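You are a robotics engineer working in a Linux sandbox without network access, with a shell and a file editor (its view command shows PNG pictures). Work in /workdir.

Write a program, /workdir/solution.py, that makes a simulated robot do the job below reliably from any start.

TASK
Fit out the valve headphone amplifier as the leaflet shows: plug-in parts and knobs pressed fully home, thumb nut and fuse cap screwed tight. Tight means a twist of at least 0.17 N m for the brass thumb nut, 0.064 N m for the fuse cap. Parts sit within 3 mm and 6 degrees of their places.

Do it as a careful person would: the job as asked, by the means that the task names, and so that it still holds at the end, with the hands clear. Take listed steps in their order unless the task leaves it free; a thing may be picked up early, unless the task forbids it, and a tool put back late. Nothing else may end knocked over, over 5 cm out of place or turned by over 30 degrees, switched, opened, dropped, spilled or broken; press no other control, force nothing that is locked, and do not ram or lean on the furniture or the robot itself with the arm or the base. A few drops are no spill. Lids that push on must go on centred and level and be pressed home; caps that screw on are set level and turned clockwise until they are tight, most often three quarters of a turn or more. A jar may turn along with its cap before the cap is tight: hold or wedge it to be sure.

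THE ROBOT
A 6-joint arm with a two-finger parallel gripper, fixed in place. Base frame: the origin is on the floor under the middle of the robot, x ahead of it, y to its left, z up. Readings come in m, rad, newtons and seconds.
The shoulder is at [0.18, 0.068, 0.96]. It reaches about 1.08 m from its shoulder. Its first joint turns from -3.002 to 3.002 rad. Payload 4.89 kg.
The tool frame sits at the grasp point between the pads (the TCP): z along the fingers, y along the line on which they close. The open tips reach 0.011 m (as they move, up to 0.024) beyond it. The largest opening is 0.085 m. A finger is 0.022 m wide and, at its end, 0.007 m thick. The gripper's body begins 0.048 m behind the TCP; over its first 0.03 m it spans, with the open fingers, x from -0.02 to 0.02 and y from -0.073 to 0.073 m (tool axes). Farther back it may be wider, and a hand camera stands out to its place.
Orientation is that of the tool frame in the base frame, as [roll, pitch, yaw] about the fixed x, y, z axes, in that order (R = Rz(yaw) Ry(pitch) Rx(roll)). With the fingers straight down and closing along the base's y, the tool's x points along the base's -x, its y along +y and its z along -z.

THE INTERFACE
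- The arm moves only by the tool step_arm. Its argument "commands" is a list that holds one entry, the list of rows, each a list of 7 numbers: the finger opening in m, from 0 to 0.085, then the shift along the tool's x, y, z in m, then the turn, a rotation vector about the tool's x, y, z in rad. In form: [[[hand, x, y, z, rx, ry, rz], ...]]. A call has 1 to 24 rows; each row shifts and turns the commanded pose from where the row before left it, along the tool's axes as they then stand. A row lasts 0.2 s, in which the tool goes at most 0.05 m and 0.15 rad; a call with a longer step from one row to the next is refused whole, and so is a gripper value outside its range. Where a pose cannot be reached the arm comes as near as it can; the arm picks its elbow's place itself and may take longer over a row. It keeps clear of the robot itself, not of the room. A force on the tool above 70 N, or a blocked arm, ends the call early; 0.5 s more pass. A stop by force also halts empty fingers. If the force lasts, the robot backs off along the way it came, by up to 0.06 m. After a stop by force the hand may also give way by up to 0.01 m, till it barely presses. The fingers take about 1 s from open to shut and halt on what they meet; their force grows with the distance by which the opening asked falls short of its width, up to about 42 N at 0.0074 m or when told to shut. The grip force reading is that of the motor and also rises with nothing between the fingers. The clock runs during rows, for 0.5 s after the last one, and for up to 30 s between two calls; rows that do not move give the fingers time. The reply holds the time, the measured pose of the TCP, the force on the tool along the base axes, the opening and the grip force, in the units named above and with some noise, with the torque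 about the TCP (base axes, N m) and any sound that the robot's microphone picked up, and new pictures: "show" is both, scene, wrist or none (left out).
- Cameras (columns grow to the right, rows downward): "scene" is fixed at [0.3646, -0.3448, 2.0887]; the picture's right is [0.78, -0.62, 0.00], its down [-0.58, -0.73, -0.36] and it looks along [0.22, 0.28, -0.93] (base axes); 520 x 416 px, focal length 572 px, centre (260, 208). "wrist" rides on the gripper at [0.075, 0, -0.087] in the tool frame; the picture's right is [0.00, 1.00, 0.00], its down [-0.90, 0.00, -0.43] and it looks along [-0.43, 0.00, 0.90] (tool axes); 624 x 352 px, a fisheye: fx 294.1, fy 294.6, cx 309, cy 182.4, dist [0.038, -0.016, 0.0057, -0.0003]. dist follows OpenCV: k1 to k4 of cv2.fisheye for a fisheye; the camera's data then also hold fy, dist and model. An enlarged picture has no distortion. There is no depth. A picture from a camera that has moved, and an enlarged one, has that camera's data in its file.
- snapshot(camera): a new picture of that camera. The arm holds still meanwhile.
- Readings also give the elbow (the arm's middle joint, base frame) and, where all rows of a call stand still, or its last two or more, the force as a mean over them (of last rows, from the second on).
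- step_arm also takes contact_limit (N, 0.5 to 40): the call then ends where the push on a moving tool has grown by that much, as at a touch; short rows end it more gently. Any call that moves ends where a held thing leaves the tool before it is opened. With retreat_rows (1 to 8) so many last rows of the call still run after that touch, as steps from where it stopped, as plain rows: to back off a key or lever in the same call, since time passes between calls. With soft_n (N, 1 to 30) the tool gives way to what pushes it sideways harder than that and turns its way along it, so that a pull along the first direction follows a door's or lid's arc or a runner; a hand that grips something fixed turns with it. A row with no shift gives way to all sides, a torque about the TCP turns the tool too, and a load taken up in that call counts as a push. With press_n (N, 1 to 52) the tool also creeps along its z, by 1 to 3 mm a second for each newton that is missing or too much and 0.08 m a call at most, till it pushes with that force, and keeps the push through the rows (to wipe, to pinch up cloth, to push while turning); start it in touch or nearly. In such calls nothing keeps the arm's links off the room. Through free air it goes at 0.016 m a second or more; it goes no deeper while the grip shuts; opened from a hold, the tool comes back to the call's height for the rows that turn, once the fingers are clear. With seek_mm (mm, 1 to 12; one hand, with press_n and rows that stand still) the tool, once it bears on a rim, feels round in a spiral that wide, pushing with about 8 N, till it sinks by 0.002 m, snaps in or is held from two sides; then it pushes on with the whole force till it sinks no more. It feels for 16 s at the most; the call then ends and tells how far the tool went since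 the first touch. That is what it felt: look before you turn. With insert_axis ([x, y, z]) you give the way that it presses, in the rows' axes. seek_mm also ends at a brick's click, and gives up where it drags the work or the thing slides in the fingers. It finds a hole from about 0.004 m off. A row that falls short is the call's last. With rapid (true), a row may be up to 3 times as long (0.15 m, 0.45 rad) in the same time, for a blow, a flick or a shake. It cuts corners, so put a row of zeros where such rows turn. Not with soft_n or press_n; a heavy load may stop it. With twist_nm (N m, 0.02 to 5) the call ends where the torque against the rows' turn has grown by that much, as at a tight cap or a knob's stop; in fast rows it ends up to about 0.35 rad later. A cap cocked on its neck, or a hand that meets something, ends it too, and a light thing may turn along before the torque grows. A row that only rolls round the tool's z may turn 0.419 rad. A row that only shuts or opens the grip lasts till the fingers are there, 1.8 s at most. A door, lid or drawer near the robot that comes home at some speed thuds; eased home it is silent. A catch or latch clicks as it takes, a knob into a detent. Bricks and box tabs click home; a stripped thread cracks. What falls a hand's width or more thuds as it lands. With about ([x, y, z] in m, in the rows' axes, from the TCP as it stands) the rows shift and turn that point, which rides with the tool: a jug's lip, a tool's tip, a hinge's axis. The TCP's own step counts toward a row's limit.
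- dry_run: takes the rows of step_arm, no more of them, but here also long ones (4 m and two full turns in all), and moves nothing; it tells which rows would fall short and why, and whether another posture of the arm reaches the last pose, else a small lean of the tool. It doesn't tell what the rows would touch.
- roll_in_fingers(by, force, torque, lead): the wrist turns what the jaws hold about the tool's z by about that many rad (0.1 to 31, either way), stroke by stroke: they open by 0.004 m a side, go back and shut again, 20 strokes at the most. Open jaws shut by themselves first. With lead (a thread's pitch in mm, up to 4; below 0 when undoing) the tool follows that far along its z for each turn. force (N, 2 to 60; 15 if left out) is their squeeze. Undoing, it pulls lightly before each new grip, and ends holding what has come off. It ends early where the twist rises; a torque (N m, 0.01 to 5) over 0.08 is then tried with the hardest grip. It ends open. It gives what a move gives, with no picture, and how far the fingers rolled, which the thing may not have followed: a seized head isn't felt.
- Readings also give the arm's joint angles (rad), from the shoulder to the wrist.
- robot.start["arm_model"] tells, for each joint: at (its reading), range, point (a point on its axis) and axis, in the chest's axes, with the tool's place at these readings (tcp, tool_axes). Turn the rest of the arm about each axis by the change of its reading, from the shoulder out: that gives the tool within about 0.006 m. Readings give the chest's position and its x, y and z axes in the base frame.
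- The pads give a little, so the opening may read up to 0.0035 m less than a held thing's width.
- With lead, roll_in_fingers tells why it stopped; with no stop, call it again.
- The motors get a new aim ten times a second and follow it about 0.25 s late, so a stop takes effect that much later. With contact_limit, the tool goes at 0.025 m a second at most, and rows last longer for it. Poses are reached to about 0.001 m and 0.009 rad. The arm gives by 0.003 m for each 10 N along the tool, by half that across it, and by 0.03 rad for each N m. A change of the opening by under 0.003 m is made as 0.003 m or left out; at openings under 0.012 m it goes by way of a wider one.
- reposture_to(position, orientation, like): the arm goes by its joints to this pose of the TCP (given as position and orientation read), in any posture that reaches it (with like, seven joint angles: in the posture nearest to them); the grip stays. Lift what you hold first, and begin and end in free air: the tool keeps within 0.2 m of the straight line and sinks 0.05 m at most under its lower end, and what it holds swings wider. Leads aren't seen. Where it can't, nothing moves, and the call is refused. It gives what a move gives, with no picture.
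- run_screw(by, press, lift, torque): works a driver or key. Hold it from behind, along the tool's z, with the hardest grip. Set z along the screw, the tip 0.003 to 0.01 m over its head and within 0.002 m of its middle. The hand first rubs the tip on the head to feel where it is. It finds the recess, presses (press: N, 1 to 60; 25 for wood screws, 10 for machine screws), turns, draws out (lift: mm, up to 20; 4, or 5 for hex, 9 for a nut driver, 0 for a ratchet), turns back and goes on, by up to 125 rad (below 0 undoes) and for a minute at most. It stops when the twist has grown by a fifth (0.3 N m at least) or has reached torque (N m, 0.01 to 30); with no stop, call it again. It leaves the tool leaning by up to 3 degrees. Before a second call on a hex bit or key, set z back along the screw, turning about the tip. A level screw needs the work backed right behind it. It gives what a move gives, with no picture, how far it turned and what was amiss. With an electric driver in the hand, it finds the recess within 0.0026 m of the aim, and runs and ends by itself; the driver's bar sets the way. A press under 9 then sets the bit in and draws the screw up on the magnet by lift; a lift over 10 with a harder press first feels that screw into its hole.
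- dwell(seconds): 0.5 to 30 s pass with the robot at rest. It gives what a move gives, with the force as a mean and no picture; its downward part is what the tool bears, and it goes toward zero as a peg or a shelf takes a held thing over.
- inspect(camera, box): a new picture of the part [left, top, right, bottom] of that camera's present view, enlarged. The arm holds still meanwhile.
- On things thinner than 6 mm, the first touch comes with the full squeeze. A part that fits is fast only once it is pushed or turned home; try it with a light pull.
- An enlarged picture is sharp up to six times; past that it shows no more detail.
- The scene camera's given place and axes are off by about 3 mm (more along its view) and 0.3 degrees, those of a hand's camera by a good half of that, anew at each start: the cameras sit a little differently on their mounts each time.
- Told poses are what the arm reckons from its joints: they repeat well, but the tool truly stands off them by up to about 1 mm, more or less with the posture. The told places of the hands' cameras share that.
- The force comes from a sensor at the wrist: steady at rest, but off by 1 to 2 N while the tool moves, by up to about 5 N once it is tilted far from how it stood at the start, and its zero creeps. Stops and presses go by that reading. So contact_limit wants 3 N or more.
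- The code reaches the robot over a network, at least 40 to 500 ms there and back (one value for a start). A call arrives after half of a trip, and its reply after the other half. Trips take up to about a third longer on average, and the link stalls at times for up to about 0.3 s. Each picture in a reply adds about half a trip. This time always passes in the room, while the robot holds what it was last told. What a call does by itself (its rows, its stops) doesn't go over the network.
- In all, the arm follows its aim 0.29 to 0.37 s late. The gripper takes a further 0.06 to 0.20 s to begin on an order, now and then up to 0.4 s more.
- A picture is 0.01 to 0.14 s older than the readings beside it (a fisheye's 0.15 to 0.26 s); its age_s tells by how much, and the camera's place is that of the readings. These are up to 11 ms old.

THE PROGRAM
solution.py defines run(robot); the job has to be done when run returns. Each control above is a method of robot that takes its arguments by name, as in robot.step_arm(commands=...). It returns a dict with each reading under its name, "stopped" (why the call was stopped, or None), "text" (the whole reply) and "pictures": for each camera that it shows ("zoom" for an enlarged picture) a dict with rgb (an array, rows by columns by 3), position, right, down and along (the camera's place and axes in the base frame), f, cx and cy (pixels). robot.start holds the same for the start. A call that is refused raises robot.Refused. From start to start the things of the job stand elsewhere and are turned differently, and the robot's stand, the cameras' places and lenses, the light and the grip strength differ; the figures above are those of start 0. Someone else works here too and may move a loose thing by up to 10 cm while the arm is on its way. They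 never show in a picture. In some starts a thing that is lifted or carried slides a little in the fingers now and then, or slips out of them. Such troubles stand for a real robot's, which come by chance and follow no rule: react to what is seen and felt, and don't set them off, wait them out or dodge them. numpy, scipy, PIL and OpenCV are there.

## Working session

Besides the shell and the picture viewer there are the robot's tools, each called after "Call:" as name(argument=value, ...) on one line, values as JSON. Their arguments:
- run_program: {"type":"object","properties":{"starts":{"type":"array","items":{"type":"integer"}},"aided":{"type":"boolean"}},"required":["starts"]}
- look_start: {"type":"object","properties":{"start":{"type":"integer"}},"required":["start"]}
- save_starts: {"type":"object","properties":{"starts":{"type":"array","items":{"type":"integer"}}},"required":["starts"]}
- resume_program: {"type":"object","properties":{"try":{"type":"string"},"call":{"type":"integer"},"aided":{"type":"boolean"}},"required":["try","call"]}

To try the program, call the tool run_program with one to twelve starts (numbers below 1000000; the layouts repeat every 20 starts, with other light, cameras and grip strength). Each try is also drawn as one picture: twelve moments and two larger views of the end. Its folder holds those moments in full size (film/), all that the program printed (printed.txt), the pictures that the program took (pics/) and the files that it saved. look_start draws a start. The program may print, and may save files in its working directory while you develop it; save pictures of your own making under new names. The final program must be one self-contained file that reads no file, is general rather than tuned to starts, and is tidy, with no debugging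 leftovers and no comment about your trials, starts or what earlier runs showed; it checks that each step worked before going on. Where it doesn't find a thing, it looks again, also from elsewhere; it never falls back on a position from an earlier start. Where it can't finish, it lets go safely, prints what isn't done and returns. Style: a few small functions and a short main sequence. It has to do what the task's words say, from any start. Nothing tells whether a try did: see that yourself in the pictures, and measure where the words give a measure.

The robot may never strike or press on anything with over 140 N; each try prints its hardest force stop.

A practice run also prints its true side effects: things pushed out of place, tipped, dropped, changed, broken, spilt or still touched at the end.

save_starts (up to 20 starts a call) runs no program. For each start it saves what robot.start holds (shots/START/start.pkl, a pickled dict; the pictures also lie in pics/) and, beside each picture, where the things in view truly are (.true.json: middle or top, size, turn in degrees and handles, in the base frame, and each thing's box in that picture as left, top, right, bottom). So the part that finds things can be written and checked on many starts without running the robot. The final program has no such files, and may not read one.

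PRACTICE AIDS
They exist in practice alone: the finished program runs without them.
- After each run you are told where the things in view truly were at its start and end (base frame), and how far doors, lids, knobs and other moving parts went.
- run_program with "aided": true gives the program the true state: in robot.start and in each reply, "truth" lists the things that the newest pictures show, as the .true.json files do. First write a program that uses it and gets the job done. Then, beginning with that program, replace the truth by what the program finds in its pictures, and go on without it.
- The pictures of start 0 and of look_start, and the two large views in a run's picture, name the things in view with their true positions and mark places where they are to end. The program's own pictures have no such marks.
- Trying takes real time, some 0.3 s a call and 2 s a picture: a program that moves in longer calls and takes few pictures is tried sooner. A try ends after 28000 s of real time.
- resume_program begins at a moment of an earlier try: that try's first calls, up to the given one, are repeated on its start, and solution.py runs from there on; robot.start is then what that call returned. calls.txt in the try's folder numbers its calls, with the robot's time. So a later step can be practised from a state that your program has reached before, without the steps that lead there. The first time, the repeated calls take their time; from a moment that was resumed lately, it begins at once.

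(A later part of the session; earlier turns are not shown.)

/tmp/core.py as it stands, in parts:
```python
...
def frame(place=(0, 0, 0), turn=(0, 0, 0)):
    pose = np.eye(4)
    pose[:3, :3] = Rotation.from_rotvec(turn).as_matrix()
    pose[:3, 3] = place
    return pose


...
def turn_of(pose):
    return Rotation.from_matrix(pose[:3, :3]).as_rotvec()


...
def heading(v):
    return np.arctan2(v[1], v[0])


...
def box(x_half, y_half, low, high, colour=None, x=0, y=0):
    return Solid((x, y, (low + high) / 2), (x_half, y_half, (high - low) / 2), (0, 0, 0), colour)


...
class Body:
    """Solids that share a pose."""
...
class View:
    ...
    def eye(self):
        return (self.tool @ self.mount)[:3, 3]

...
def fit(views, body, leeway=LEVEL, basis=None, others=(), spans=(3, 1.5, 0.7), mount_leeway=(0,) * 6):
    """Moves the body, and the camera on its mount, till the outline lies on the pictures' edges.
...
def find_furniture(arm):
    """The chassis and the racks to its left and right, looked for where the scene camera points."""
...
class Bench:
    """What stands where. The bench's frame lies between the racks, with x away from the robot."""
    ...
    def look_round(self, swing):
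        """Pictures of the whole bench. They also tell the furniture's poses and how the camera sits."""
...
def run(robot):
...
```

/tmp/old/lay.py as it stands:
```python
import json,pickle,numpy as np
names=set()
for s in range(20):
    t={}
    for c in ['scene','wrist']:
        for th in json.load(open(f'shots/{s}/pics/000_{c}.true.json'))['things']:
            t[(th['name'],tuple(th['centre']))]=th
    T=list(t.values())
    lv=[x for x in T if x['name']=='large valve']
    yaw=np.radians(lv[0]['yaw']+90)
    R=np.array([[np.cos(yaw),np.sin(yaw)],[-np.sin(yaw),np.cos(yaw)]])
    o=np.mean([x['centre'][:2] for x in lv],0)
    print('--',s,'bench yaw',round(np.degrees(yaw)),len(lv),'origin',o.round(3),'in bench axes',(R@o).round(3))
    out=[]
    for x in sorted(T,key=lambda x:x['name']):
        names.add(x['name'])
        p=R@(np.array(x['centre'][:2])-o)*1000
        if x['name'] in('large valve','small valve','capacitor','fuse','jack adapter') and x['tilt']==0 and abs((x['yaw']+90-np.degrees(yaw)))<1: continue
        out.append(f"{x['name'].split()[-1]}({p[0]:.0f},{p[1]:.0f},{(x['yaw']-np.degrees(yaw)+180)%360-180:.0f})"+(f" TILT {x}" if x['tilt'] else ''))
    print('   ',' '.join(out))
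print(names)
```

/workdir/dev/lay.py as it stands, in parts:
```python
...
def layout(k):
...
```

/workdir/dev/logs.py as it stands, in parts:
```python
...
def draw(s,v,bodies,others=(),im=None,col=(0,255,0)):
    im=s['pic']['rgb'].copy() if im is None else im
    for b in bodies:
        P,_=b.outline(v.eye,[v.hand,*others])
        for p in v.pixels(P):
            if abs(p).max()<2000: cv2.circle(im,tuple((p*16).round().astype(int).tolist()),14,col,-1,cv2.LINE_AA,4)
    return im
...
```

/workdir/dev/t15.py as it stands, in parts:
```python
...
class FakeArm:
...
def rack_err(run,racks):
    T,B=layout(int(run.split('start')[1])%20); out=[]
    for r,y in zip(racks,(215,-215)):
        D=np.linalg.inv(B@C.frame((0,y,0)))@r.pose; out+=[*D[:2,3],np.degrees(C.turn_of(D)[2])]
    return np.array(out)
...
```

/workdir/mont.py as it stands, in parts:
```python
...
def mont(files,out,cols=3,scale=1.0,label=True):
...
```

```bash
cd /workdir; cat src/g_work.py; cat dev/logger.py
```

```text
# ---------------------------------------------------------------- handling

ATTEMPTS = 8


def travel(bench, goal, load=None):
    """Takes the tool up, across and down to the goal, just high enough to clear everything."""
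    arm, bodies = bench.arm, bench.obstacles()
    points = gripper(max(arm.hand, arm.opening)).cloud(10)
    points = np.vstack([points, load.cloud(8)]) if load else points
    for height in np.arange(TABLE + 110, TABLE + 300, 15):
        start, end = (raised(pose, max(0, height - pose[2, 3])) for pose in (arm.aim, goal))
        if all(gaps(pose, points, near(bodies, pose[:3, 3], 300)).min() > 14 for pose in path(start, end, 20)):
            break
    LOG.note("travel", height=height)  # DEV
    if not arm.move(start, end, goal, step=25 if load else 45):
        raise Trouble(arm.reply["stopped"])


def holding(arm, kind):
    return arm.hand == 0 and abs(arm.opening - kind.grip) < 2.5


def check_hold(arm, kind):
    if not holding(arm, kind):
        raise Trouble("it is not in the fingers")


def let_go(arm, kind):
    arm.grip(kind.grip + SLACK)
    arm.move(raised(arm.aim, kind.depth + 35), step=20)


def close_up(arm, part):
    return arm.picture(put(part.pose, part.top / 2 * UP), part.top / 2 + 35)


def pick(bench, part, grasp):
    """Measures the part from close by, grips and lifts it. Gives the part as held, in the tool's frame."""
    arm, kind = bench.arm, part.kind
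    arm.hand = kind.grip + SLACK
    travel(bench, raised(part.pose @ grasp, kind.depth + 35))
    bench.loose.remove(part)
    view, others = close_up(arm, part), bench.things()
    seen = view.search(part, 4, others)[1]
    seen = fit([view], seen, (20, 20, 0, 0, 0, 0.3 * (part.lying or not part.round)), frame(seen.middle), others)
    LOG.note("pick", name=kind.name, score=view.agreement(seen, others), was=part.pose, seen=seen.pose, mount=arm.mount)  # DEV
    if view.agreement(seen, others) < 0.55:
        raise Trouble("it is not where it was")
    part.pose = seen.pose
    LOG.note("fitted", pose=part.pose)  # DEV
    arm.move(raised(part.pose @ grasp, kind.depth + 8))
    if not arm.move(part.pose @ grasp, contact_limit=6):
        raise Trouble("the fingers met something")
    arm.grip(0)
    check_hold(arm, kind)
    held = part.at(inv(arm.tool) @ part.pose)
    held.pose[1, 3] -= held.middle[1]
    if not arm.move(raised(arm.aim, kind.entry + 15 if kind.slot else 20), step=10, contact_limit=15):
        raise Trouble(arm.reply["stopped"])
    return held


def in_hand(arm, held):
    """Looks how far the part has slid up or down between the fingers."""
    check_hold(arm, held.kind)
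    part = held.at(arm.tool @ held.pose)
    view = arm.picture(put(part.pose, (part.top / 2 - 5) * UP), part.top / 2 + 30)
    basis = frame(part.place, heading(arm.tool[:3, 1]) * UP)
    tries = [fit([view], part.at(raised(part.pose, -slid)), (1, 0, 5, 0, 0, 0), basis, spans=(2, 1, 0.6))
             for slid in range(-9, held.kind.depth, 3)]
    seen = max(tries, key=lambda body: view.agreement(body) - 0.01 * norm(body.place - part.place))
    LOG.note("hand", name=held.kind.name, score=view.agreement(part), after=view.agreement(seen), held=held.pose, seen=inv(arm.tool) @ seen.pose)  # DEV
    return held.at(inv(arm.tool) @ raised(part.pose, seen.place[2] - part.place[2]))


def set_down(bench, held, target):
    """Lowers the held part till it rests, and lets go of it."""
    arm, tool = bench.arm, target @ inv(held.pose)
    travel(bench, raised(tool, held.kind.entry + 15 if held.kind.slot else 20), held)
    arm.move(raised(tool, -9), step=2.5, contact_limit=4)
    arm.press(1, 3)
    let_go(arm, held.kind)
    arm.rise()


def recheck_chassis(bench, point, load):
    """Measures the chassis again from close by. Gives the change of its pose."""
    view, others = bench.arm.picture(point, 100), [load, *bench.things(but=bench.chassis)]
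    seen = fit([view], bench.chassis, (3, 3, 0, 0, 0, 0.01), frame(point), others)
    LOG.note("chassis", score=view.agreement(seen, others), was=bench.chassis.pose, seen=seen.pose, point=point)  # DEV
    if view.agreement(seen, others) < 0.5:
        raise Trouble("the chassis is not where it was")
    return bench.move_chassis(seen.pose)


def seat(arm, held, target):
    """Lowers the held part into its place, feeling for the way in, and pushes it."""
    kind, home = held.kind, target @ inv(held.pose)
    arm.move(raised(home, kind.entry + 4))
    arm.move(raised(home, -2), step=2.5, contact_limit=4)
    LOG.note("touch", gap=arm.place[2] - home[2, 3])  # DEV
    for feeling in ({}, {"seek_mm": 4}):
        if arm.place[2] - home[2, 3] > kind.sunk:
            arm.press(min(kind.push, 12), 8, **feeling)
            LOG.note("touch", gap=arm.place[2] - home[2, 3] + 100 * len(feeling))  # DEV
    check_hold(arm, kind)
    if arm.place[2] - home[2, 3] > kind.sunk:
        raise Trouble("it does not go in")
    if kind.push > 12:
        arm.press(kind.push, 10)
    arm.press(2, 5)
    LOG.note("seat", name=kind.name, off=arm.place - home[:3, 3], heard=arm.heard)  # DEV


def thumb(arm, part):
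    """Presses on the part's top with the shut finger tips."""
    top = arm.aim.copy()
    tips = put(top, [(x, 0, finger_reach(0)) for x in (0, -11, 11)])
    lowest = tips[:, 2].min()
    top[:3, 3] += put(part.pose, part.top * UP) - (*tips[tips[:, 2] < lowest + 6].mean(0)[:2], lowest)
    arm.grip(0)
    arm.move(raised(top, part.kind.entry + 3))
    arm.press(36, 25)
    proud = arm.place[2] - top[2, 3]
    arm.press(2, 5)
    LOG.note("thumb", off=arm.place - top[:3, 3], heard=arm.heard)  # DEV
    arm.move(raised(top, 35), step=20)
    arm.grip(part.kind.grip + SLACK)
    if proud > 1.5 and "snap" not in arm.heard:
        raise Trouble("it does not go home")


def tighten(arm, kind):
    pitch, torque = kind.thread
    for _ in range(4):
        arm.read(arm.robot.roll_in_fingers(by=31, force=30, torque=torque, lead=pitch))
        if "torque asked for" in (arm.reply["stopped"] or ""):
            return
    raise Trouble("it does not tighten")


def confirm(bench, part):
    """Looks whether the part sits in its place."""
    view, others = close_up(bench.arm, part), bench.things()
    seen = fit([view], part, (1, 0, 5, 0, 0, 0), frame(part.place, heading(bench.arm.tool[:3, 1]) * UP), others)
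    LOG.note("done", name=part.kind.name, score=view.agreement(part, others), after=view.agreement(seen, others), pose=part.pose, dz=seen.place[2] - part.place[2])  # DEV
    if view.agreement(seen, others) < 0.55:
        raise Trouble("it does not sit in its place")
    bench.fitted.append(part)


def install(bench, held, target):
    arm, kind = bench.arm, held.kind
    travel(bench, raised(target @ inv(held.pose), kind.entry + 20), held)
    held = in_hand(arm, held)
    target = recheck_chassis(bench, target[:3, 3], held.at(arm.tool @ held.pose)) @ target
    arm.heard = ""
    seat(arm, held, target)
    if kind.thread:
        tighten(arm, kind)
    let_go(arm, kind)
    if kind.push > 12 and "snap" not in arm.heard:
        thumb(arm, held.at(target))
    confirm(bench, held.at(target))


def advance(bench, kind):
    """Fits a part of this kind, or puts it down so that it can be fitted next time."""
    move, final = next_move(bench, kind)
    LOG.note("plan", name=kind.name, cost=move.cost, grasp=move.grasp, target=move.target, final=final)  # DEV
    held = pick(bench, move.part, move.grasp)
    try:
        (install if final else set_down)(bench, held, move.target)
    except Trouble:
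        if holding(bench.arm, kind):
            set_down(bench, held, move.part.pose)
        raise
    if not final:
        bench.loose += filter(None, [bench.examine(held.at(move.target), TABLE)])


def recover(bench, kind, swing):
    """Takes the open hand up and looks at everything afresh."""
    arm, standing = bench.arm, [part for part in bench.loose if part.upright]
    arm.grip(kind.grip + SLACK)
    arm.rise()
    arm.hand = WIDE_OPEN
    bench.take_stock(lambda sought: ([part for part in standing if part.kind is sought], 5), swing)


def fit_all(bench, kind):
    for attempt in range(ATTEMPTS):
        try:
            advance(bench, kind)
        except Trouble as trouble:
            print(f"{kind.name}: {trouble}")
            LOG.note("trouble", name=kind.name, what=str(trouble))  # DEV
            recover(bench, kind, (0, 0.6, -0.6)[attempt % 3])
        if not bench.homes(kind):
            return
    raise Trouble(f"the {kind.name} cannot be fitted")


def run(robot):
    arm, to_do = Arm(robot), list(LEAFLET)
    try:
        bench = Bench(arm)
        while to_do:
            fit_all(bench, to_do[0])
            to_do.pop(0)
    except Trouble as trouble:
        print(f"Stopped, as {trouble}. Not done: {', '.join(kind.name for kind in to_do)}.")
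    arm.rise()


# ---- development only
import pickle as _pickle
np.set_printoptions(precision=2, suppress=True, linewidth=200)
class _Logged:
    def __init__(s, robot):
        s._r = robot; s.start = robot.start; s.Refused = robot.Refused; s.log = [('start', {}, s._slim(robot.start))]
    def _slim(s, r):
        r = dict(r); r['pictures'] = {k: {a: b for a, b in p.items() if a != 'rgb'} for k, p in (r.get('pictures') or {}).items()}
        return r
    def __getattr__(s, name):
        f = getattr(s._r, name)
        def call(**kw):
            r = f(**kw); s.log.append((name, kw, s._slim(r))); return r
        return call
    def note(s, tag, **kw): s.log.append(('note', tag, kw))
_run = run
def run(robot):
    global LOG
    LOG = _Logged(robot)
    try: _run(LOG)
    finally: _pickle.dump(LOG.log, open('log.pkl', 'wb'))
```

```bash
cd /workdir; cat dev/sm.py dev/t15.py dev/rv.py dev/fin.py dev/yaw.py dev/logs.py dev/build.sh; ls runs | tail -60; du -sh runs; df -h . | tail -1
```

```text
from rv import *
def truth_near(e,name,p):
    T=[t for t in e['shot']['truth'] if NAMES.get(t['name'],t['name'])==name]
    return min(T,key=lambda t:np.linalg.norm(1000*np.array(t['centre'])-p)) if T else None
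def mid(kind,pose):
    b=C.Body(kind.solids,pose); return C.put(pose,[0,0,(b.top+(b.centre-b.half)[:,2].min())/2])
def err(e,kind,pose):
    m=mid(kind,pose); t=truth_near(e,kind.name,m)
    return 'none' if t is None else '%s/%d'%(','.join('%.0f'%x for x in 1000*np.array(t['centre'])-m+0.01),t['tilt'])
def summary(run,a=0,b=9999):
    print(run); L=''
    for e in events(run):
        g=e['tag']
        if not a<=e['call']<=b: continue
        if g=='plan': print(L); kind=KIND[e['name']]; L='%3d %-6s p%2.0f'%(e['call'],e['name'][:3]+e['name'][-3:],np.degrees(np.arccos(min(1,-e['grasp'][2,2]))))
        if g=='pick': L+=' see %.2f d%.0f'%(e['score'],np.linalg.norm(e['was'][:3,3]-e['seen'][:3,3]))
        if g=='fitted': L+=' T(%s)'%err(e,kind,e['pose'])
        if g=='hand':
            d=e['seen']@np.linalg.inv(e['held']); L+=' hand %.2f>%.2f y%.1f z%.1f T(%s)'%(e['score'],e['after'],*(e['seen']-e['held'])[[1,2],3],err(e,kind,e['shot']['tool']@e['held']))
        if g=='chassis':
            d=e['seen']@np.linalg.inv(e['was']); L+=' ch %.2f %.1f,%.1f,%.1f'%(e['score'],*(C.put(d,e['point'])-e['point'])[:2],np.degrees(C.turn_of(d)[2]))
        if g=='touch': L+=' gap %.1f'%e['gap']
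        if g in('seat','thumb'): L+=' '+g+' %.1f,%.1f,%.1f '%tuple(e['off'])+e['heard']
        if g=='done': L+=' done %.2f>%.2f dz%.1f'%(e['score'],e['after'],e['dz'])
        if g=='examined':
            L+='\n     exam %s %.2f tilt%.0f T(%s)'%(e['name'],e['score'],np.degrees(np.arccos(np.clip(e['pose'][2,2],-1,1))),err(e,KIND[e['name']],e['pose']))
        if g=='trouble': L+=' !!'+e['what']
    print(L)
if __name__=='__main__':
    for r in sys.argv[1:]: r,*k=r.split(':'); summary(r,*map(int,k))
from logs import *
from lay import layout
class L:
    def note(s,tag,**kw): s.n.append((tag,kw))
C.LOG=L(); C.LOG.n=[]
class FakeArm:
    def __init__(s,run):
        s.q=shots(run); s.mount=C.CAMERA
        s.robot=type('r',(),{'start':pickle.load(open(f'/workdir/runs/{run}/log.pkl','rb'))[0][2]})
    def view(s,*a): s.last=s.q.pop(0); return view(s.last,s.mount)
def rack_err(run,racks):
    T,B=layout(int(run.split('start')[1])%20); out=[]
    for r,y in zip(racks,(215,-215)):
        D=np.linalg.inv(B@C.frame((0,y,0)))@r.pose; out+=[*D[:2,3],np.degrees(C.turn_of(D)[2])]
    return np.array(out)
def one(run):
    cv2.setNumThreads(1)
    a=FakeArm(run); S=list(a.q); b=C.Bench.__new__(C.Bench); b.arm=a; b.fitted=[]; b.loose=[]
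    ov,b.chassis,*b.racks=C.find_furniture(a); e0=rack_err(run,b.racks); r0=list(b.racks)
    b.pose=np.eye(4); views=b.look_round(0); e1=rack_err(run,b.racks)
    return run,e0,e1,cv2.resize(draw(S[0],ov,b.racks,im=draw(S[0],ov,r0),col=(255,0,0))[80:400],None,fx=1,fy=1)
if __name__=='__main__':
    from multiprocessing import Pool
    runs=[r.split('/')[2] for r in sorted(glob.glob('../runs/01[345]*/log.pkl'))]; ims=[]
    with Pool(2) as p:
        for run,e0,e1,im in p.imap(one,runs):
            print(run,e0.round(1),e1.round(1))
            if run in('015_start79','013_start46'): ims.append(im)
    mont(ims,'/tmp/m.png',2)
from logs import *
def events(run):
    """notes with the newest picture before them"""
    d=f'/workdir/runs/{run}'; log=pickle.load(open(d+'/log.pkl','rb')); files=sorted(glob.glob(d+'/pics/*zoom.png'),key=lambda f:int(f.split('/')[-1].split('_')[0])); k=-1; call=-1; shot=None; out=[]; mount=C.CAMERA
    for name,kw,r in log:
        if name=='note':
            mount=r.get('mount',mount); out.append(dict(r,tag=kw,shot=shot,call=call,t=last['t'],mount=mount,last=last)); continue
        call+=1
        if 'position' in r: last=r
        if 'zoom' in r['pictures']:
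            k+=1; shot=dict(meta=r['pictures']['zoom'],file=files[k],tool=tool_of(last),opening=1000*last['grip_width'],truth=truth_of(r))
    return out
def load(e):
    s=e['shot']; s['pic']=dict(s['meta'],rgb=np.array(Image.open(s['file']).convert('RGB'))); return s,view(s,e['mount'])
def calls(run,a=0,b=9999):
    log=[x for x in pickle.load(open(f'/workdir/runs/{run}/log.pkl','rb'))]; c=-1
    for name,kw,r in log:
        if name=='note':
            if a<=c<=b: print('    note',kw,{k:(round(float(v),2) if isinstance(v,float) else v) for k,v in r.items() if not (isinstance(v,np.ndarray) and v.ndim==2)})
            continue
        c+=1
        if a<=c<=b:
            o={k:v for k,v in kw.items() if k not in('commands','camera','insert_axis')}
            if 'position' in r: print(c,name[:4],len(kw['commands'][0]) if 'commands' in kw else '',o,'t',r['t'],1000*np.array(r['position']),'F',r['wrist_force'],'w %.1f'%(1000*r['grip_width']),r.get('heard',''),(r['stopped'] or '')[:150])
            else: print(c,name)
if __name__=='__main__': calls(sys.argv[1],*map(int,sys.argv[2:]))
from rv import *
def final(run):
    log=pickle.load(open(f'/workdir/runs/{run}/log.pkl','rb')); T={}
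    for n,kw,r in log:
        if n!='note' and truth_of(r): last=truth_of(r)
    ch=[t for t in last if t['name']=='amplifier chassis'][0]; B=body_of(ch).pose
    out=[]
    for t in last:
        n=NAMES.get(t['name'],t['name'])
        if n in KIND:
            p=C.put(np.linalg.inv(B),1000*np.array(t['centre'])); k=KIND[n]; b=C.Body(k.solids,np.eye(4)); m=(b.top+(b.centre-b.half)[:,2].min())/2
            d=min((p-np.array(q)-m*C.UP for q in k.places),key=np.linalg.norm)
            out.append('%s %s t%d y%d'%(n[:3]+n[-3:],d.round(1),t['tilt'],(t['yaw']-ch['yaw']+45)%90-45))
    print(run,'; '.join(out))
if __name__=='__main__':
    for r in sys.argv[1:]: final(r)
from rv import *
from sm import truth_near,mid
import collections
rows=collections.defaultdict(list)
for r in sorted(glob.glob('../runs/01[3-9]*/log.pkl')):
    r=r.split('/')[2]
    if len(sys.argv)>1 and not r.startswith(sys.argv[1]): continue
    for e in events(r):
        g=e['tag']
        if g=='plan': kind=KIND[e['name']]; grasp=e['grasp']; row=None
        if g=='fitted' and kind.turns in(2,4) and kind.slot and e['pose'][2,2]>0.9:
            t=truth_near(e,kind.name,mid(kind,e['pose'])); d0=(t['yaw']-np.degrees(C.heading(e['pose'][:3,0]))+45)%90-45
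            row=[r[2:3]+r[-2:],int(round(np.degrees(C.heading(grasp[:3,1]))))%90,int(round(np.degrees(np.arccos(min(1,-grasp[2,2]))))),round(d0)]
        if g=='hand' and row:
            P=e['shot']['tool']@e['held']; t=truth_near(e,kind.name,mid(kind,P))
            if t: row+=[round((t['yaw']-np.degrees(C.heading(P[:3,0]))+45)%90-45),round(e['shot']['opening'],1)]; rows[kind.name].append(row)
for k,v in rows.items():
    print(k,'(roll: [run pitch yawerr_rack yawerr_hand width])'); by=collections.defaultdict(list)
    for x in v: by[x[1]].append(x)
    for a in sorted(by): print('  ',a,len(by[a]),' '.join('%s:p%d,%d,%d,%.1f'%(x[0],*x[2:]) for x in sorted(by[a],key=lambda x:-abs(x[4]))[:7]))
import pickle,glob,sys,numpy as np,cv2
sys.path.insert(0,'/workdir'); from mont import mont
from PIL import Image
from scipy.spatial.transform import Rotation
np.set_printoptions(precision=2,suppress=True,linewidth=200)
def tool_of(r):
    T=np.eye(4); T[:3,:3]=Rotation.from_euler('xyz',r['orientation']).as_matrix(); T[:3,3]=1000*np.array(r['position']); return T
def truth_of(r):
    T=r.get('truth') or []
    return T if isinstance(T,list) else T['things']
def shots(run):
    """list of dicts: pic, tool, opening, truth, call, note"""
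    d=f'/workdir/runs/{run}'; log=pickle.load(open(d+'/log.pkl','rb')); files=sorted(glob.glob(d+'/pics/*zoom.png'),key=lambda f:int(f.split('/')[-1].split('_')[0])); out=[]; k=0; call=-1
    for name,kw,r in log:
        if name=='note':
            if out: out[-1].setdefault('notes',[]).append((kw,r))
            continue
        call+=1
        if 'position' in r: last=r
        if 'zoom' in r['pictures']:
            p=dict(r['pictures']['zoom']); p['rgb']=np.array(Image.open(files[k]).convert('RGB')); 
            out.append(dict(pic=p,tool=tool_of(last),opening=1000*last['grip_width'],truth=truth_of(r),call=call,file=files[k],t=last['t'])); k+=1
    return out
def old(run):
    out=[]
    for t,e in pickle.load(open(f'/workdir/runs/{run}/log.pkl','rb')):
        if 'pic' in e and 'dist' not in e['pic']:
            T=np.eye(4); T[:3,:3]=e['R']; T[:3,3]=e['p']*1000
            out.append(dict(pic=e['pic'],tool=T,opening=1000*e['w'],truth=e.get('truth'),tag=t))
    return out
sys.path.insert(0,'/tmp')
import core as C
NAMES={'brass thumb nut':'thumb nut','control knob':'knob'}
KIND={k.name:k for k in C.LEAFLET}
def view(s,mount=None): return C.View(s['pic'],s['tool'],C.CAMERA if mount is None else mount,s['opening'])
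def body_of(t):
    n=NAMES.get(t['name'],t['name']); c=1000*np.array(t['centre'])
    if n=='amplifier chassis': return C.Body(C.CHASSIS,C.frame([c[0],c[1],740],np.radians(t['yaw'])*C.UP))
    if n not in KIND or t['tilt']>5: return None
    b=C.Body(KIND[n].solids,np.eye(4),KIND[n]); mid=((b.centre+b.half)[:,2].max()+(b.centre-b.half)[:,2].min())/2
    return b.at(C.frame(c-mid*C.UP,np.radians(t['yaw'])*C.UP))
def draw(s,v,bodies,others=(),im=None,col=(0,255,0)):
    im=s['pic']['rgb'].copy() if im is None else im
    for b in bodies:
        P,_=b.outline(v.eye,[v.hand,*others])
        for p in v.pixels(P):
            if abs(p).max()<2000: cv2.circle(im,tuple((p*16).round().astype(int).tolist()),14,col,-1,cv2.LINE_AA,4)
    return im
RUNS10=[f'010_start{k}' for k in (20,21,22,23,25,26,27,28,30,31,33,35)]
#!/bin/bash
# build.sh [extra files]: joins src/*.py into /tmp/core.py
cat /workdir/src/[a-z]_*.py > /tmp/core.py
002_start1
003_start4
004_start4
005_start4
006_start4
007_start4
008_start4
009_start4
010_start20
010_start21
010_start22
010_start23
010_start25
010_start26
010_start27
010_start28
010_start30
010_start31
010_start33
010_start35
011_start40
011_start42
012_start40
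012_start42
013_start41
013_start43
013_start45
013_start46
014_start47
014_start48
014_start49
014_start50
014_start52
014_start54
014_start56
014_start58
014_start59
014_start60
014_start62
014_start64
015_start51
015_start53
015_start55
015_start57
015_start66
015_start70
015_start76
015_start79
1.6G	runs
/dev/vda        252G  3.1G   79G   4% /
```

View /workdir/start0/pics/000_scene.png

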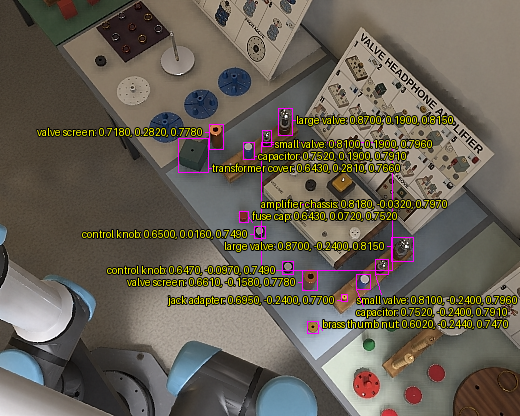

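```bash
cd /workdir/dev; cat lay.py; cat ../mont.py; ./build.sh; cat > t16.py <<'E'
from t15 import *
def go(run):
    a=FakeArm(run); S=list(a.q); b=C.Bench.__new__(C.Bench); b.arm=a; b.fitted=[]; b.loose=[]
    ov,b.chassis,*b.racks=C.find_furniture(a); r0=list(b.racks)
    b.pose=np.eye(4); views=b.look_round(0)
    T,B=layout(int(run.split('start')[1])%20); tr=[C.Body(C.RACK,B@C.frame((0,y,0))) for y in (215,-215)]
    return [draw(s,v,tr,im=draw(s,v,b.racks,col=(255,0,0))) for s,v in zip(S[1:7],views)]
ims=go('015_start79'); ims2=go('015_start57'); print(ims[0].shape)
mont([ims[0],ims[1],ims2[0],ims2[1]],'/tmp/m.png',2)
E
python3 t16.py
```

```text
from logs import *
import json
def layout(k):
    T={}
    for f in glob.glob(f'/workdir/shots/{k}/pics/*.true.json'):
        for t in json.load(open(f))['things']: T[(t['name'],tuple(t['centre']))]=t
    T=list(T.values())
    lv=[1000*np.array(t['centre']) for t in T if t['name']=='large valve']
    o=(lv[0]+lv[1])/2; o[2]=740; y=C.unit(lv[0]-lv[1]); x=np.cross(y,C.UP)
    if x@o<0: x,y=-x,-y
    return T,C.frame(o-83*x,C.heading(x)*C.UP)
if __name__=='__main__':
  for k in range(20):
    try: T,B=layout(k)
    except Exception as e: print(k,e); continue
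    out=[]
    for t in T:
        p=C.put(np.linalg.inv(B),1000*np.array(t['centre']))
        if t['foot_top_z'][0]<0.742 and (p[0]>90 or abs(p[1])>290) : out.append((t['name'][-6:],*p[:2].round().astype(int).tolist(),int(np.hypot(1000*t['centre'][0]-60,1000*t['centre'][1]))))
    print(k,len(T),int(np.hypot(B[0,3]-60,B[1,3])),out)
import sys
from PIL import Image, ImageDraw
def mont(files,out,cols=3,scale=1.0,label=True):
    ims=[Image.open(f).convert('RGB') if isinstance(f,str) else Image.fromarray(f) for f in files]
    if scale!=1: ims=[i.resize((int(i.width*scale),int(i.height*scale)),Image.LANCZOS) for i in ims]
    w=max(i.width for i in ims);h=max(i.height for i in ims)
    rows=(len(ims)+cols-1)//cols
    M=Image.new('RGB',(w*cols,h*rows))
    d=ImageDraw.Draw(M)
    for k,i in enumerate(ims):
        M.paste(i,((k%cols)*w,(k//cols)*h))
        if label: d.text(((k%cols)*w+2,(k//cols)*h+2),files[k].split('/')[-1] if isinstance(files[k],str) else str(k),fill=(255,255,0))
    M.save(out)
if __name__=='__main__':
    mont(sys.argv[4:],sys.argv[1],int(sys.argv[2]),float(sys.argv[3]))
(624, 624, 3)
```

View /tmp/m.png

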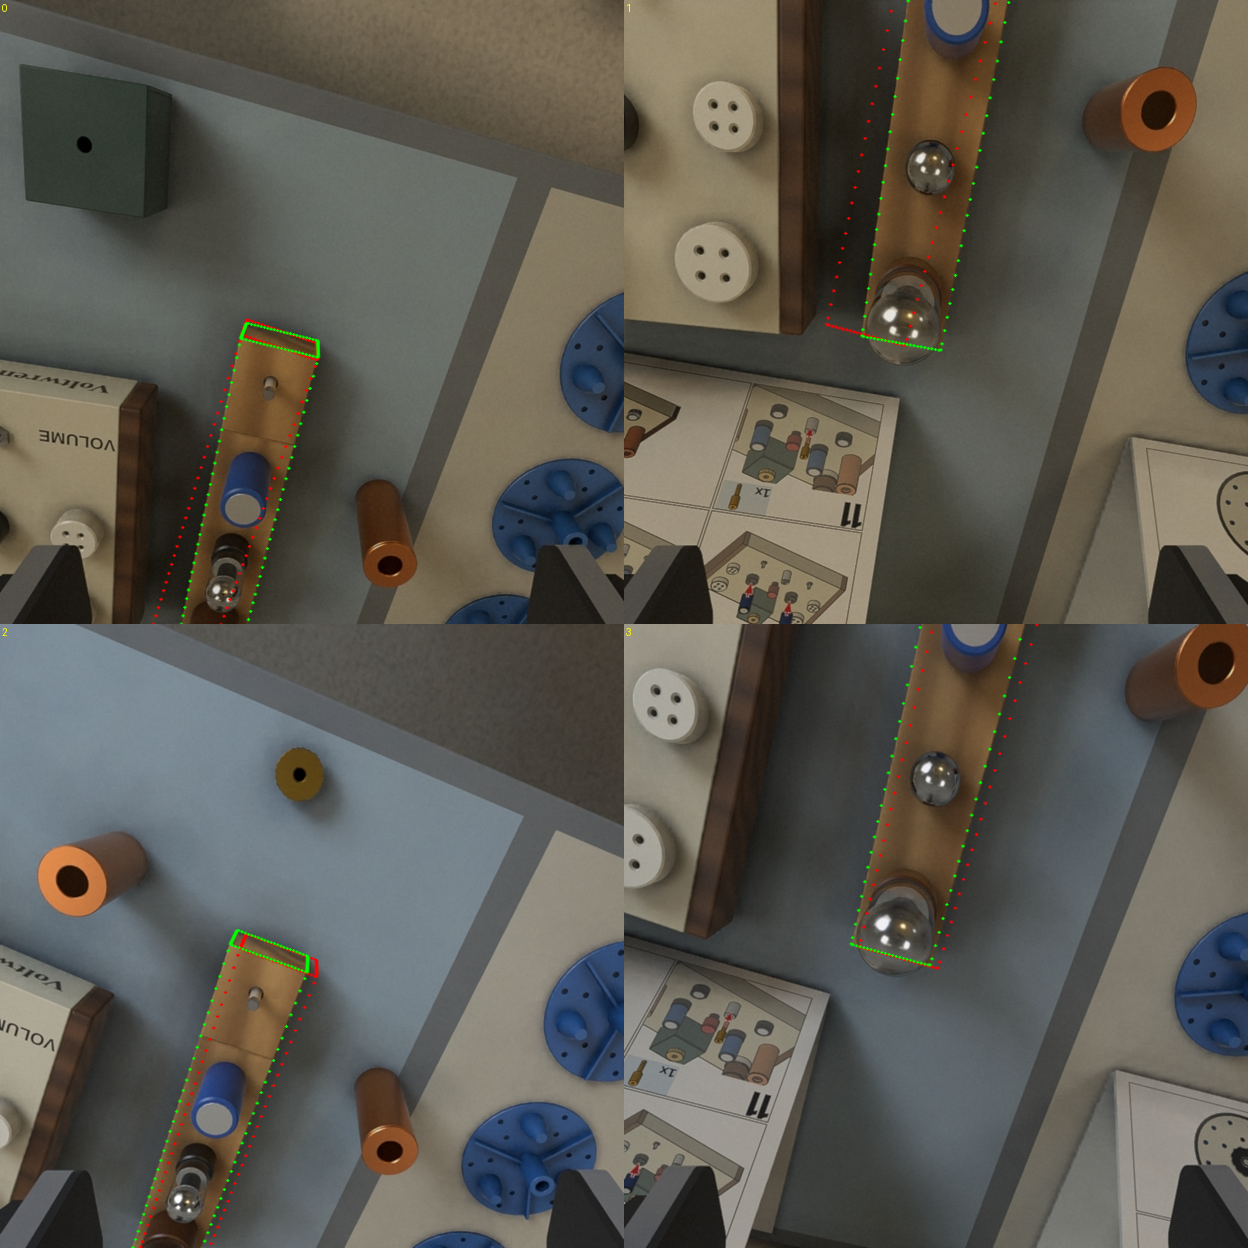

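```bash
cd /workdir/dev; cat > t16.py <<'E'
from t15 import *
def go(run):
    cv2.setNumThreads(1)
    a=FakeArm(run); S=list(a.q); b=C.Bench.__new__(C.Bench); b.arm=a; b.fitted=[]; b.loose=[]
    ov,b.chassis,*b.racks=C.find_furniture(a); r0=list(b.racks)
    left,right=(r.place for r in r0)
    P=C.frame((left+right)/2,(C.heading(left-right)-np.pi/2)*C.UP)
    b.pose=np.eye(4); views=b.look_round(0); out=[rack_err(run,b.racks)]
    out.append(rack_err(run,[C.fit(views,r,others=[b.chassis],spans=(14,7,3,1.5,0.7)) for r in r0]))
    r1=[C.Body(C.RACK,P@C.frame((0,y,0))) for y in (215,-215)]
    out.append(rack_err(run,[C.fit(views,r,others=[b.chassis],spans=(14,7,3,1.5,0.7)) for r in r1]))
    return run,out
if __name__=='__main__':
    from multiprocessing import Pool
    runs=[r.split('/')[2] for r in sorted(glob.glob('../runs/01[345]*/log.pkl'))]
    with Pool(2) as p:
        for run,o in p.imap(go,runs): print(run,*[' '.join('%.1f'%x for x in e)+'  |' for e in o])
E
time python3 t16.py
```

```text
013_start41 0.8 -1.1 -0.0 -0.4 -1.7 -0.1  | 0.8 -1.2 -0.0 -0.4 -1.7 -0.1  | 0.8 -1.1 -0.0 -0.4 -1.7 -0.0  |
013_start43 -3.8 1.0 0.1 0.5 0.8 0.0  | 0.2 1.0 -0.0 0.5 0.7 0.0  | 0.2 1.0 -0.0 0.5 0.8 0.0  |
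013_start45 0.2 0.3 -0.0 -0.2 0.2 -0.1  | 0.2 0.3 -0.0 -0.2 0.2 -0.1  | 0.2 0.3 -0.0 -0.2 0.2 -0.1  |
013_start46 0.3 -0.3 0.0 0.3 2.4 -1.8  | 0.3 -0.3 0.0 0.5 0.0 0.0  | 0.3 -0.3 0.0 0.5 0.0 0.0  |
014_start47 -0.3 0.4 0.1 0.6 0.6 -0.2  | -0.3 0.4 0.1 0.6 0.6 -0.2  | -0.3 0.4 0.1 0.7 0.6 -0.2  |
014_start48 0.1 0.1 -0.0 0.0 0.1 -0.1  | 0.1 0.1 -0.0 0.0 0.1 -0.1  | 0.1 0.1 -0.0 0.0 0.1 -0.0  |
014_start49 0.0 -0.3 -0.0 0.4 0.1 -0.1  | 0.0 -0.3 0.0 0.4 0.1 -0.1  | 0.0 -0.3 -0.0 0.4 0.1 -0.1  |
014_start52 -0.7 -4.9 -0.3 -0.6 0.8 -0.1  | -0.6 0.6 -0.1 -0.6 0.8 -0.1  | -0.6 0.6 -0.1 -0.6 0.8 -0.1  |
014_start54 4.0 -0.2 -0.1 -0.0 0.2 -0.2  | 10.1 -0.2 -0.1 -0.0 0.2 -0.2  | 10.1 -0.2 -0.1 -0.0 0.2 -0.2  |
014_start58 0.9 0.7 0.1 1.2 0.3 0.0  | 0.9 0.6 0.1 1.2 0.4 0.0  | 0.9 0.7 0.1 1.2 0.3 0.0  |
014_start62 -0.5 0.4 -0.2 -0.1 0.8 -0.3  | -0.5 0.4 -0.2 -0.1 0.8 -0.3  | -0.5 0.4 -0.2 -0.1 0.8 -0.3  |
015_start51 0.4 0.1 -0.1 -0.4 0.3 -0.2  | 0.4 0.1 -0.1 -0.4 0.3 -0.2  | 0.4 0.1 -0.1 -0.4 0.3 -0.2  |
015_start53 0.1 0.2 0.1 -0.2 0.2 0.0  | 0.0 0.2 0.1 -0.2 0.2 0.0  | 0.1 0.2 0.1 -0.2 0.2 0.0  |
015_start55 -0.1 -0.2 0.1 0.2 0.3 0.0  | -0.0 -0.1 0.1 0.2 0.3 0.0  | -0.0 -0.2 0.1 0.2 0.3 0.0  |
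015_start57 0.4 5.2 -0.3 0.1 -0.3 0.1  | 0.4 -0.1 0.2 0.0 -0.3 0.1  | 0.4 -0.1 0.2 0.0 -0.3 0.1  |
015_start66 0.1 0.2 0.1 -0.3 0.2 0.0  | 0.1 0.2 0.1 -0.3 0.2 0.0  | 0.1 0.2 0.1 -0.3 0.2 0.0  |
015_start70 -0.7 -0.4 0.0 -0.1 -0.2 -0.1  | -0.7 -0.4 0.0 -0.1 -0.2 -0.1  | -0.7 -0.4 0.0 -0.1 -0.2 -0.1  |
015_start76 -0.0 -0.0 0.2 0.6 0.0 -0.1  | 0.0 -0.0 0.2 0.6 0.0 -0.1  | 0.1 -0.0 0.2 0.6 0.0 -0.1  |
015_start79 -0.6 -9.9 -5.0 0.9 -0.2 0.1  | 0.1 -0.4 0.1 0.9 -0.2 0.1  | 0.1 -0.4 0.1 0.9 -0.2 0.1  |
real	1m18.338s
user	2m25.561s
sys	0m1.588s
```

```bash
cd /workdir/dev; cat > t16.py <<'E'
from t15 import *
PAIR=[C.box(113,22,0,34,"wood",y=y) for y in (215,-215)]
def go(run):
    cv2.setNumThreads(1)
    a=FakeArm(run); S=list(a.q); b=C.Bench.__new__(C.Bench); b.arm=a; b.fitted=[]; b.loose=[]
    ov,b.chassis,*b.racks=C.find_furniture(a); r0=list(b.racks)
    left,right=(r.place for r in r0)
    P=C.frame((left+right)/2,(C.heading(left-right)-np.pi/2)*C.UP)
    b.pose=np.eye(4); views=b.look_round(0); out=[]
    T,B=layout(int(run.split('start')[1])%20)
    def err(p): D=np.linalg.inv(B)@p; return [*D[:2,3],np.degrees(C.turn_of(D)[2])]
    out.append(err(P))
    p=C.fit([ov],C.Body(PAIR,P),spans=(10,5,3)); out.append(err(p.pose))
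    for sp in ((10,5,3,1.5,0.7),(6,3,1.5,0.7)):
        out.append(err(C.fit(views,p,others=[b.chassis],spans=sp).pose))
    return run,out
if __name__=='__main__':
    from multiprocessing import Pool
    runs=[r.split('/')[2] for r in sorted(glob.glob('../runs/01[345]*/log.pkl'))]
    with Pool(2) as p:
        for run,o in p.imap(go,runs): print(run,*[' '.join('%.1f'%x for x in e)+'  |' for e in o])
E
time python3 t16.py
```

```text
013_start41 2.1 -0.0 -0.2  | 2.1 -0.2 -0.2  | 0.1 -1.4 -0.2  | 0.1 -1.4 -0.2  |
013_start43 -2.3 2.6 0.2  | -2.3 2.5 0.2  | 0.3 0.9 0.0  | 0.3 0.9 0.0  |
013_start45 0.9 3.1 -0.5  | -1.3 3.0 0.1  | -0.0 0.3 -0.1  | -0.0 0.3 -0.1  |
013_start46 2.2 3.2 0.0  | 2.3 4.0 -0.0  | 0.4 -0.1 0.0  | 0.4 -0.2 0.0  |
014_start47 0.7 3.5 -0.0  | 0.7 3.5 -0.0  | 0.2 0.4 0.1  | 0.2 0.4 0.1  |
014_start48 -2.0 1.0 0.1  | -1.9 1.0 0.1  | 0.1 0.1 -0.0  | 0.1 0.1 -0.0  |
014_start49 0.5 -1.5 0.2  | 0.6 -1.1 0.2  | 0.2 -0.1 0.0  | 0.2 -0.1 0.0  |
014_start52 -1.2 -2.5 -0.2  | -1.1 -3.5 -0.1  | -0.6 0.7 -0.0  | -0.6 0.7 -0.0  |
014_start54 3.0 3.0 -0.7  | 2.5 3.3 -0.6  | 0.4 0.1 -0.1  | 0.4 0.1 -0.1  |
014_start58 4.4 2.8 -0.0  | 4.3 2.8 0.0  | 1.1 0.5 0.0  | 1.1 0.5 0.0  |
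014_start62 0.3 3.5 -0.2  | 0.4 4.1 -0.2  | 0.3 0.6 -0.1  | 0.3 0.5 -0.1  |
015_start51 -0.2 1.7 -0.1  | -0.2 1.3 -0.1  | 0.0 0.3 -0.1  | -0.0 0.3 -0.1  |
015_start53 -0.2 -2.3 -0.0  | -0.1 -1.9 -0.0  | 0.0 0.2 0.0  | 0.0 0.2 0.0  |
015_start55 0.6 -1.2 -0.3  | 0.8 -1.1 -0.4  | 0.0 0.1 0.0  | 0.0 0.1 0.0  |
015_start57 0.7 4.4 0.1  | 0.3 3.8 0.1  | 0.2 -0.4 -0.0  | 0.2 -0.4 -0.0  |
015_start66 -1.4 2.2 -0.1  | -1.4 2.1 -0.1  | -0.1 0.2 -0.0  | -0.1 0.2 -0.0  |
015_start70 -1.2 0.2 0.2  | -1.0 0.0 0.2  | -0.3 -0.4 0.1  | -0.3 -0.4 0.1  |
015_start76 -1.4 0.6 0.1  | -1.8 -0.4 0.2  | 0.4 -0.0 0.0  | 0.4 -0.0 0.0  |
015_start79 -0.8 -6.6 0.2  | -0.8 -3.2 0.2  | 0.5 -0.3 0.1  | 0.5 -0.3 0.1  |
real	1m21.263s
user	2m31.158s
sys	0m1.240s
```

```bash
cd /workdir/dev; python3 rv.py 015_start76 17 48 | cut -c1-260; python3 rv.py 013_start45 17 40 | cut -c1-260
```

```text
17 step 24 {} t 34.3 [360.9 674.1 946.7] F [1.0, -0.3, 0.1] w 85.3  
18 step 3 {} t 35.8 [360.2 674.4 946.7] F [0.5, -0.5, 0.3] w 85.3  
19 inspect
    note found {'name': 'transformer cover', 'score': 0.73}
    note found {'name': 'valve screen', 'score': 0.85}
    note found {'name': 'valve screen', 'score': 0.84}
    note found {'name': 'large valve', 'score': 0.76}
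    note found {'name': 'large valve', 'score': 0.76}
    note found {'name': 'knob', 'score': 0.86}
    note found {'name': 'knob', 'score': 0.86}
    note found {'name': 'thumb nut', 'score': 0.74}
    note found {'name': 'capacitor', 'score': 0.87}
    note found {'name': 'capacitor', 'score': 0.86}
    note found {'name': 'fuse cap', 'score': 0.8}
    note found {'name': 'small valve', 'score': 0.83}
    note found {'name': 'small valve', 'score': 0.77}
    note found {'name': 'jack adapter', 'score': 0.87}
    note found {'name': 'fuse', 'score': 0.67}
    note plan {'name': 'transformer cover', 'cost': 5.35, 'final': True}
    note travel {'height': 850.0}
20 step 13 {} t 56.8 [ 85.3 837.9 847.5] F [0.9, -0.4, 0.3] w 68.4  
21 inspect
    note pick {'name': 'transformer cover', 'score': 0.92}
    note fitted {}
22 step 2 {} t 59.2 [ 85.1 837.3 820.5] F [-0.3, -0.6, 0.0] w 68.4  
23 step 2 {'contact_limit': 6} t 61.7 [ 84.6 836.9 787.5] F [0.5, -0.5, 0.8] w 68.4  
24 step 3 {} t 64.2 [ 84.6 836.9 787.6] F [0.1, -0.7, 0.4] w 0.0  
    note trouble {'name': 'transformer cover', 'what': 'it is not in the fingers'}
25 step 3 {} t 66.9 [ 84.6 836.9 787.6] F [0.5, -0.6, 0.8] w 68.0  
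26 step 6 {} t 69.0 [ 84.7 836.7 980.4] F [-0.3, -1.1, 0.9] w 68.0  
27 step 4 {} t 70.9 [ 109.1  741.2 1024.3] F [0.0, -0.1, 1.0] w 85.3  
28 inspect
29 step 6 {} t 73.6 [ 252.   851.5 1011.4] F [-0.7, -0.2, -0.1] w 85.3  
30 inspect
31 step 6 {} t 76.2 [ 430.3  737.7 1024.4] F [-0.4, 0.5, -0.1] w 85.3  
32 inspect
33 step 7 {} t 79.1 [ 593.6  573.5 1023.6] F [-0.2, 0.0, 0.1] w 85.3  
34 inspect
35 step 7 {} t 82.0 [ 430.4  411.3 1023.8] F [1.1, 0.3, 0.4] w 85.3  
36 inspect
37 step 7 {} t 84.9 [ 270.1  574.8 1023.7] F [0.4, 0.1, 0.9] w 85.3  
38 inspect
39 step 15 {} t 89.4 [373.2 669.2 946.7] F [0.2, 0.1, 0.2] w 85.3  
40 inspect
41 step 24 {} t 95.8 [361.9 674.8 947.3] F [1.0, -0.5, 0.3] w 85.3  
42 step 3 {} t 97.3 [361.  675.1 947.2] F [0.4, -0.9, 0.6] w 85.3  
43 inspect
    note found {'name': 'transformer cover', 'score': 0.0, 'pose': None}
    note found {'name': 'valve screen', 'score': 0.86}
    note found {'name': 'valve screen', 'score': 0.81}
    note found {'name': 'large valve', 'score': 0.75}
    note found {'name': 'large valve', 'score': 0.72}
    note found {'name': 'knob', 'score': 0.89}
    note found {'name': 'knob', 'score': 0.88}
    note found {'name': 'thumb nut', 'score': 0.71}
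    note found {'name': 'capacitor', 'score': 0.88}
    note found {'name': 'capacitor', 'score': 0.84}
    note found {'name': 'fuse cap', 'score': 0.79}
    note found {'name': 'small valve', 'score': 0.81}
    note found {'name': 'small valve', 'score': 0.79}
    note found {'name': 'jack adapter', 'score': 0.87}
    note found {'name': 'fuse', 'score': 0.61}
44 step 22 {} t 133.1 [ 43.9 883.1 982.7] F [0.3, -0.6, 0.1] w 85.3  
45 inspect
46 step 12 {} t 137.0 [134.2 768.9 988.8] F [0.4, 0.1, 0.6] w 85.3  
47 inspect
48 step 12 {} t 140.8 [272.6 850.5 983.8] F [-0.5, -0.6, 0.1] w 85.3  
17 step 24 {} t 32.2 [752.9  35.1 922.6] F [0.0, -0.3, 0.0] w 85.2  
18 step 3 {} t 33.5 [752.6  37.3 922.6] F [0.3, -0.2, 0.1] w 85.2  
19 inspect
    note found {'name': 'transformer cover', 'score': 0.62}
    note found {'name': 'valve screen', 'score': 0.81}
    note found {'name': 'valve screen', 'score': 0.63}
    note found {'name': 'large valve', 'score': 0.68}
    note found {'name': 'large valve', 'score': 0.55}
    note found {'name': 'knob', 'score': 0.87}
    note found {'name': 'knob', 'score': 0.77}
    note found {'name': 'thumb nut', 'score': 0.86}
    note found {'name': 'capacitor', 'score': 0.88}
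    note found {'name': 'capacitor', 'score': 0.88}
    note found {'name': 'fuse cap', 'score': 0.84}
    note found {'name': 'small valve', 'score': 0.81}
    note found {'name': 'small valve', 'score': 0.8}
    note found {'name': 'jack adapter', 'score': 0.79}
    note found {'name': 'fuse', 'score': 0.71}
    note plan {'name': 'transformer cover', 'cost': 5.53}
20 step 11 {} t 63.0 [616.5 201.8 847.9] F [0.3, 0.3, 0.1] w 68.3  
21 inspect
    note pick {'name': 'transformer cover', 'score': np.float32(0.9124809)}
    note fitted {}
22 step 2 {} t 64.5 [615.4 202.9 821. ] F [0.4, 0.4, 0.0] w 68.3  
23 step 2 {'contact_limit': 6} t 66.7 [616.2 202.1 787.6] F [0.0, -0.1, 0.3] w 68.3  
24 step 3 {} t 68.5 [616.3 202.2 787.7] F [-0.1, -0.4, 0.3] w 55.9  
25 step 4 {} t 70.0 [616.2 202.2 807.5] F [-0.3, 0.2, -1.3] w 55.9  
26 step 24 {} t 72.3 [617.  201.  925.6] F [-0.2, 0.1, -0.3] w 20.7 thud stopped in row 5: the held thing left the tool; the commanded pose is now the measured one
    note trouble {'name': 'transformer cover', 'what': 'the way is blocked'}
27 step 3 {} t 74.6 [617.4 201.2 925.6] F [0.0, 0.1, -0.8] w 68.3 thud 
28 step 3 {} t 75.8 [616.7 201.1 999.9] F [0.1, 0.1, -0.1] w 68.3  
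29 step 8 {} t 78.1 [ 651.   258.8 1024.5] F [0.1, 0.1, -0.1] w 85.2  
30 inspect
31 step 6 {} t 80.1 [ 853.2  251.1 1021.6] F [0.6, 0.3, 0.0] w 85.2  
32 inspect
33 step 7 {} t 83.1 [ 878.3   27.7 1023.8] F [0.1, 0.4, -0.4] w 85.2  
34 inspect
35 step 7 {} t 85.2 [ 877.6 -205.3 1022.3] F [0.1, 0.3, 0.1] w 85.2  
36 inspect
37 step 7 {} t 88.2 [ 647.8 -203.1 1024.3] F [0.0, 0.1, -0.2] w 85.2  
38 inspect
39 step 7 {} t 90.4 [ 647.4   27.3 1025.2] F [-0.1, 0.5, 0.0] w 85.2  
40 inspect
    note found {'name': 'transformer cover', 'score': 0.4}
    note found {'name': 'valve screen', 'score': 0.83}
    note found {'name': 'valve screen', 'score': 0.6}
    note found {'name': 'large valve', 'score': 0.68}
    note found {'name': 'large valve', 'score': 0.54}
    note found {'name': 'knob', 'score': 0.88}
    note found {'name': 'knob', 'score': 0.79}
    note found {'name': 'thumb nut', 'score': 0.86}
    note found {'name': 'capacitor', 'score': 0.89}
    note found {'name': 'capacitor', 'score': 0.88}
    note found {'name': 'fuse cap', 'score': 0.84}
    note found {'name': 'small valve', 'score': 0.8}
    note found {'name': 'small valve', 'score': 0.79}
    note found {'name': 'jack adapter', 'score': 0.79}
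    note found {'name': 'fuse', 'score': 0.72}
    note plan {'name': 'transformer cover', 'cost': 207.49}
```

```bash
cd /workdir/dev; python3 yaw.py | cut -c1-200
```

```text
capacitor (roll: [run pitch yawerr_rack yawerr_hand width])
   15 1 447:p0,0,0,24.8
   30 2 555:p0,18,18,24.8 555:p0,2,2,24.8
   45 28 579:p0,5,5,24.8 346:p0,2,2,24.9 454:p0,0,-1,24.8 553:p0,0,1,24.8 557:p0,0,1,24.8 576:p0,0,-1,24.8 576:p0,0,-1,24.8
small valve (roll: [run pitch yawerr_rack yawerr_hand width])
   0 1 454:p0,0,0,20.8
   15 28 579:p0,17,17,20.8 346:p0,2,2,20.4 341:p0,0,-1,20.5 343:p0,0,-1,20.4 449:p0,0,-1,20.3 557:p0,0,-1,20.5 579:p0,1,1,20.4
   30 5 579:p0,21,20,20.8 576:p7,0,-18,20.5 576:p7,-10,-10,20.5 579:p0,5,5,20.8 576:p7,4,4,20.9
   45 1 579:p0,41,41,20.8
   60 2 579:p0,-8,-9,20.8 447:p7,0,0,20.8
   75 3 555:p0,0,-1,20.4 576:p0,0,1,20.5 448:p0,0,0,20.4
large valve (roll: [run pitch yawerr_rack yawerr_hand width])
   0 11 346:p0,0,-1,30.8 553:p0,0,-1,30.8 448:p0,0,0,30.8 449:p0,0,0,30.7 454:p0,0,0,30.7 458:p7,0,0,30.8 462:p0,0,0,30.7
   60 8 343:p0,0,8,30.3 454:p0,0,-7,30.7 346:p0,2,2,30.8 447:p14,0,0,30.9 449:p0,0,0,30.7 452:p7,0,0,30.8 551:p0,0,0,30.8
   75 11 557:p0,0,-1,29.9 341:p0,0,0,30.0 341:p0,0,0,30.0 343:p0,0,0,30.0 447:p0,0,0,30.0 448:p0,0,0,30.0 452:p0,0,0,30.1
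```

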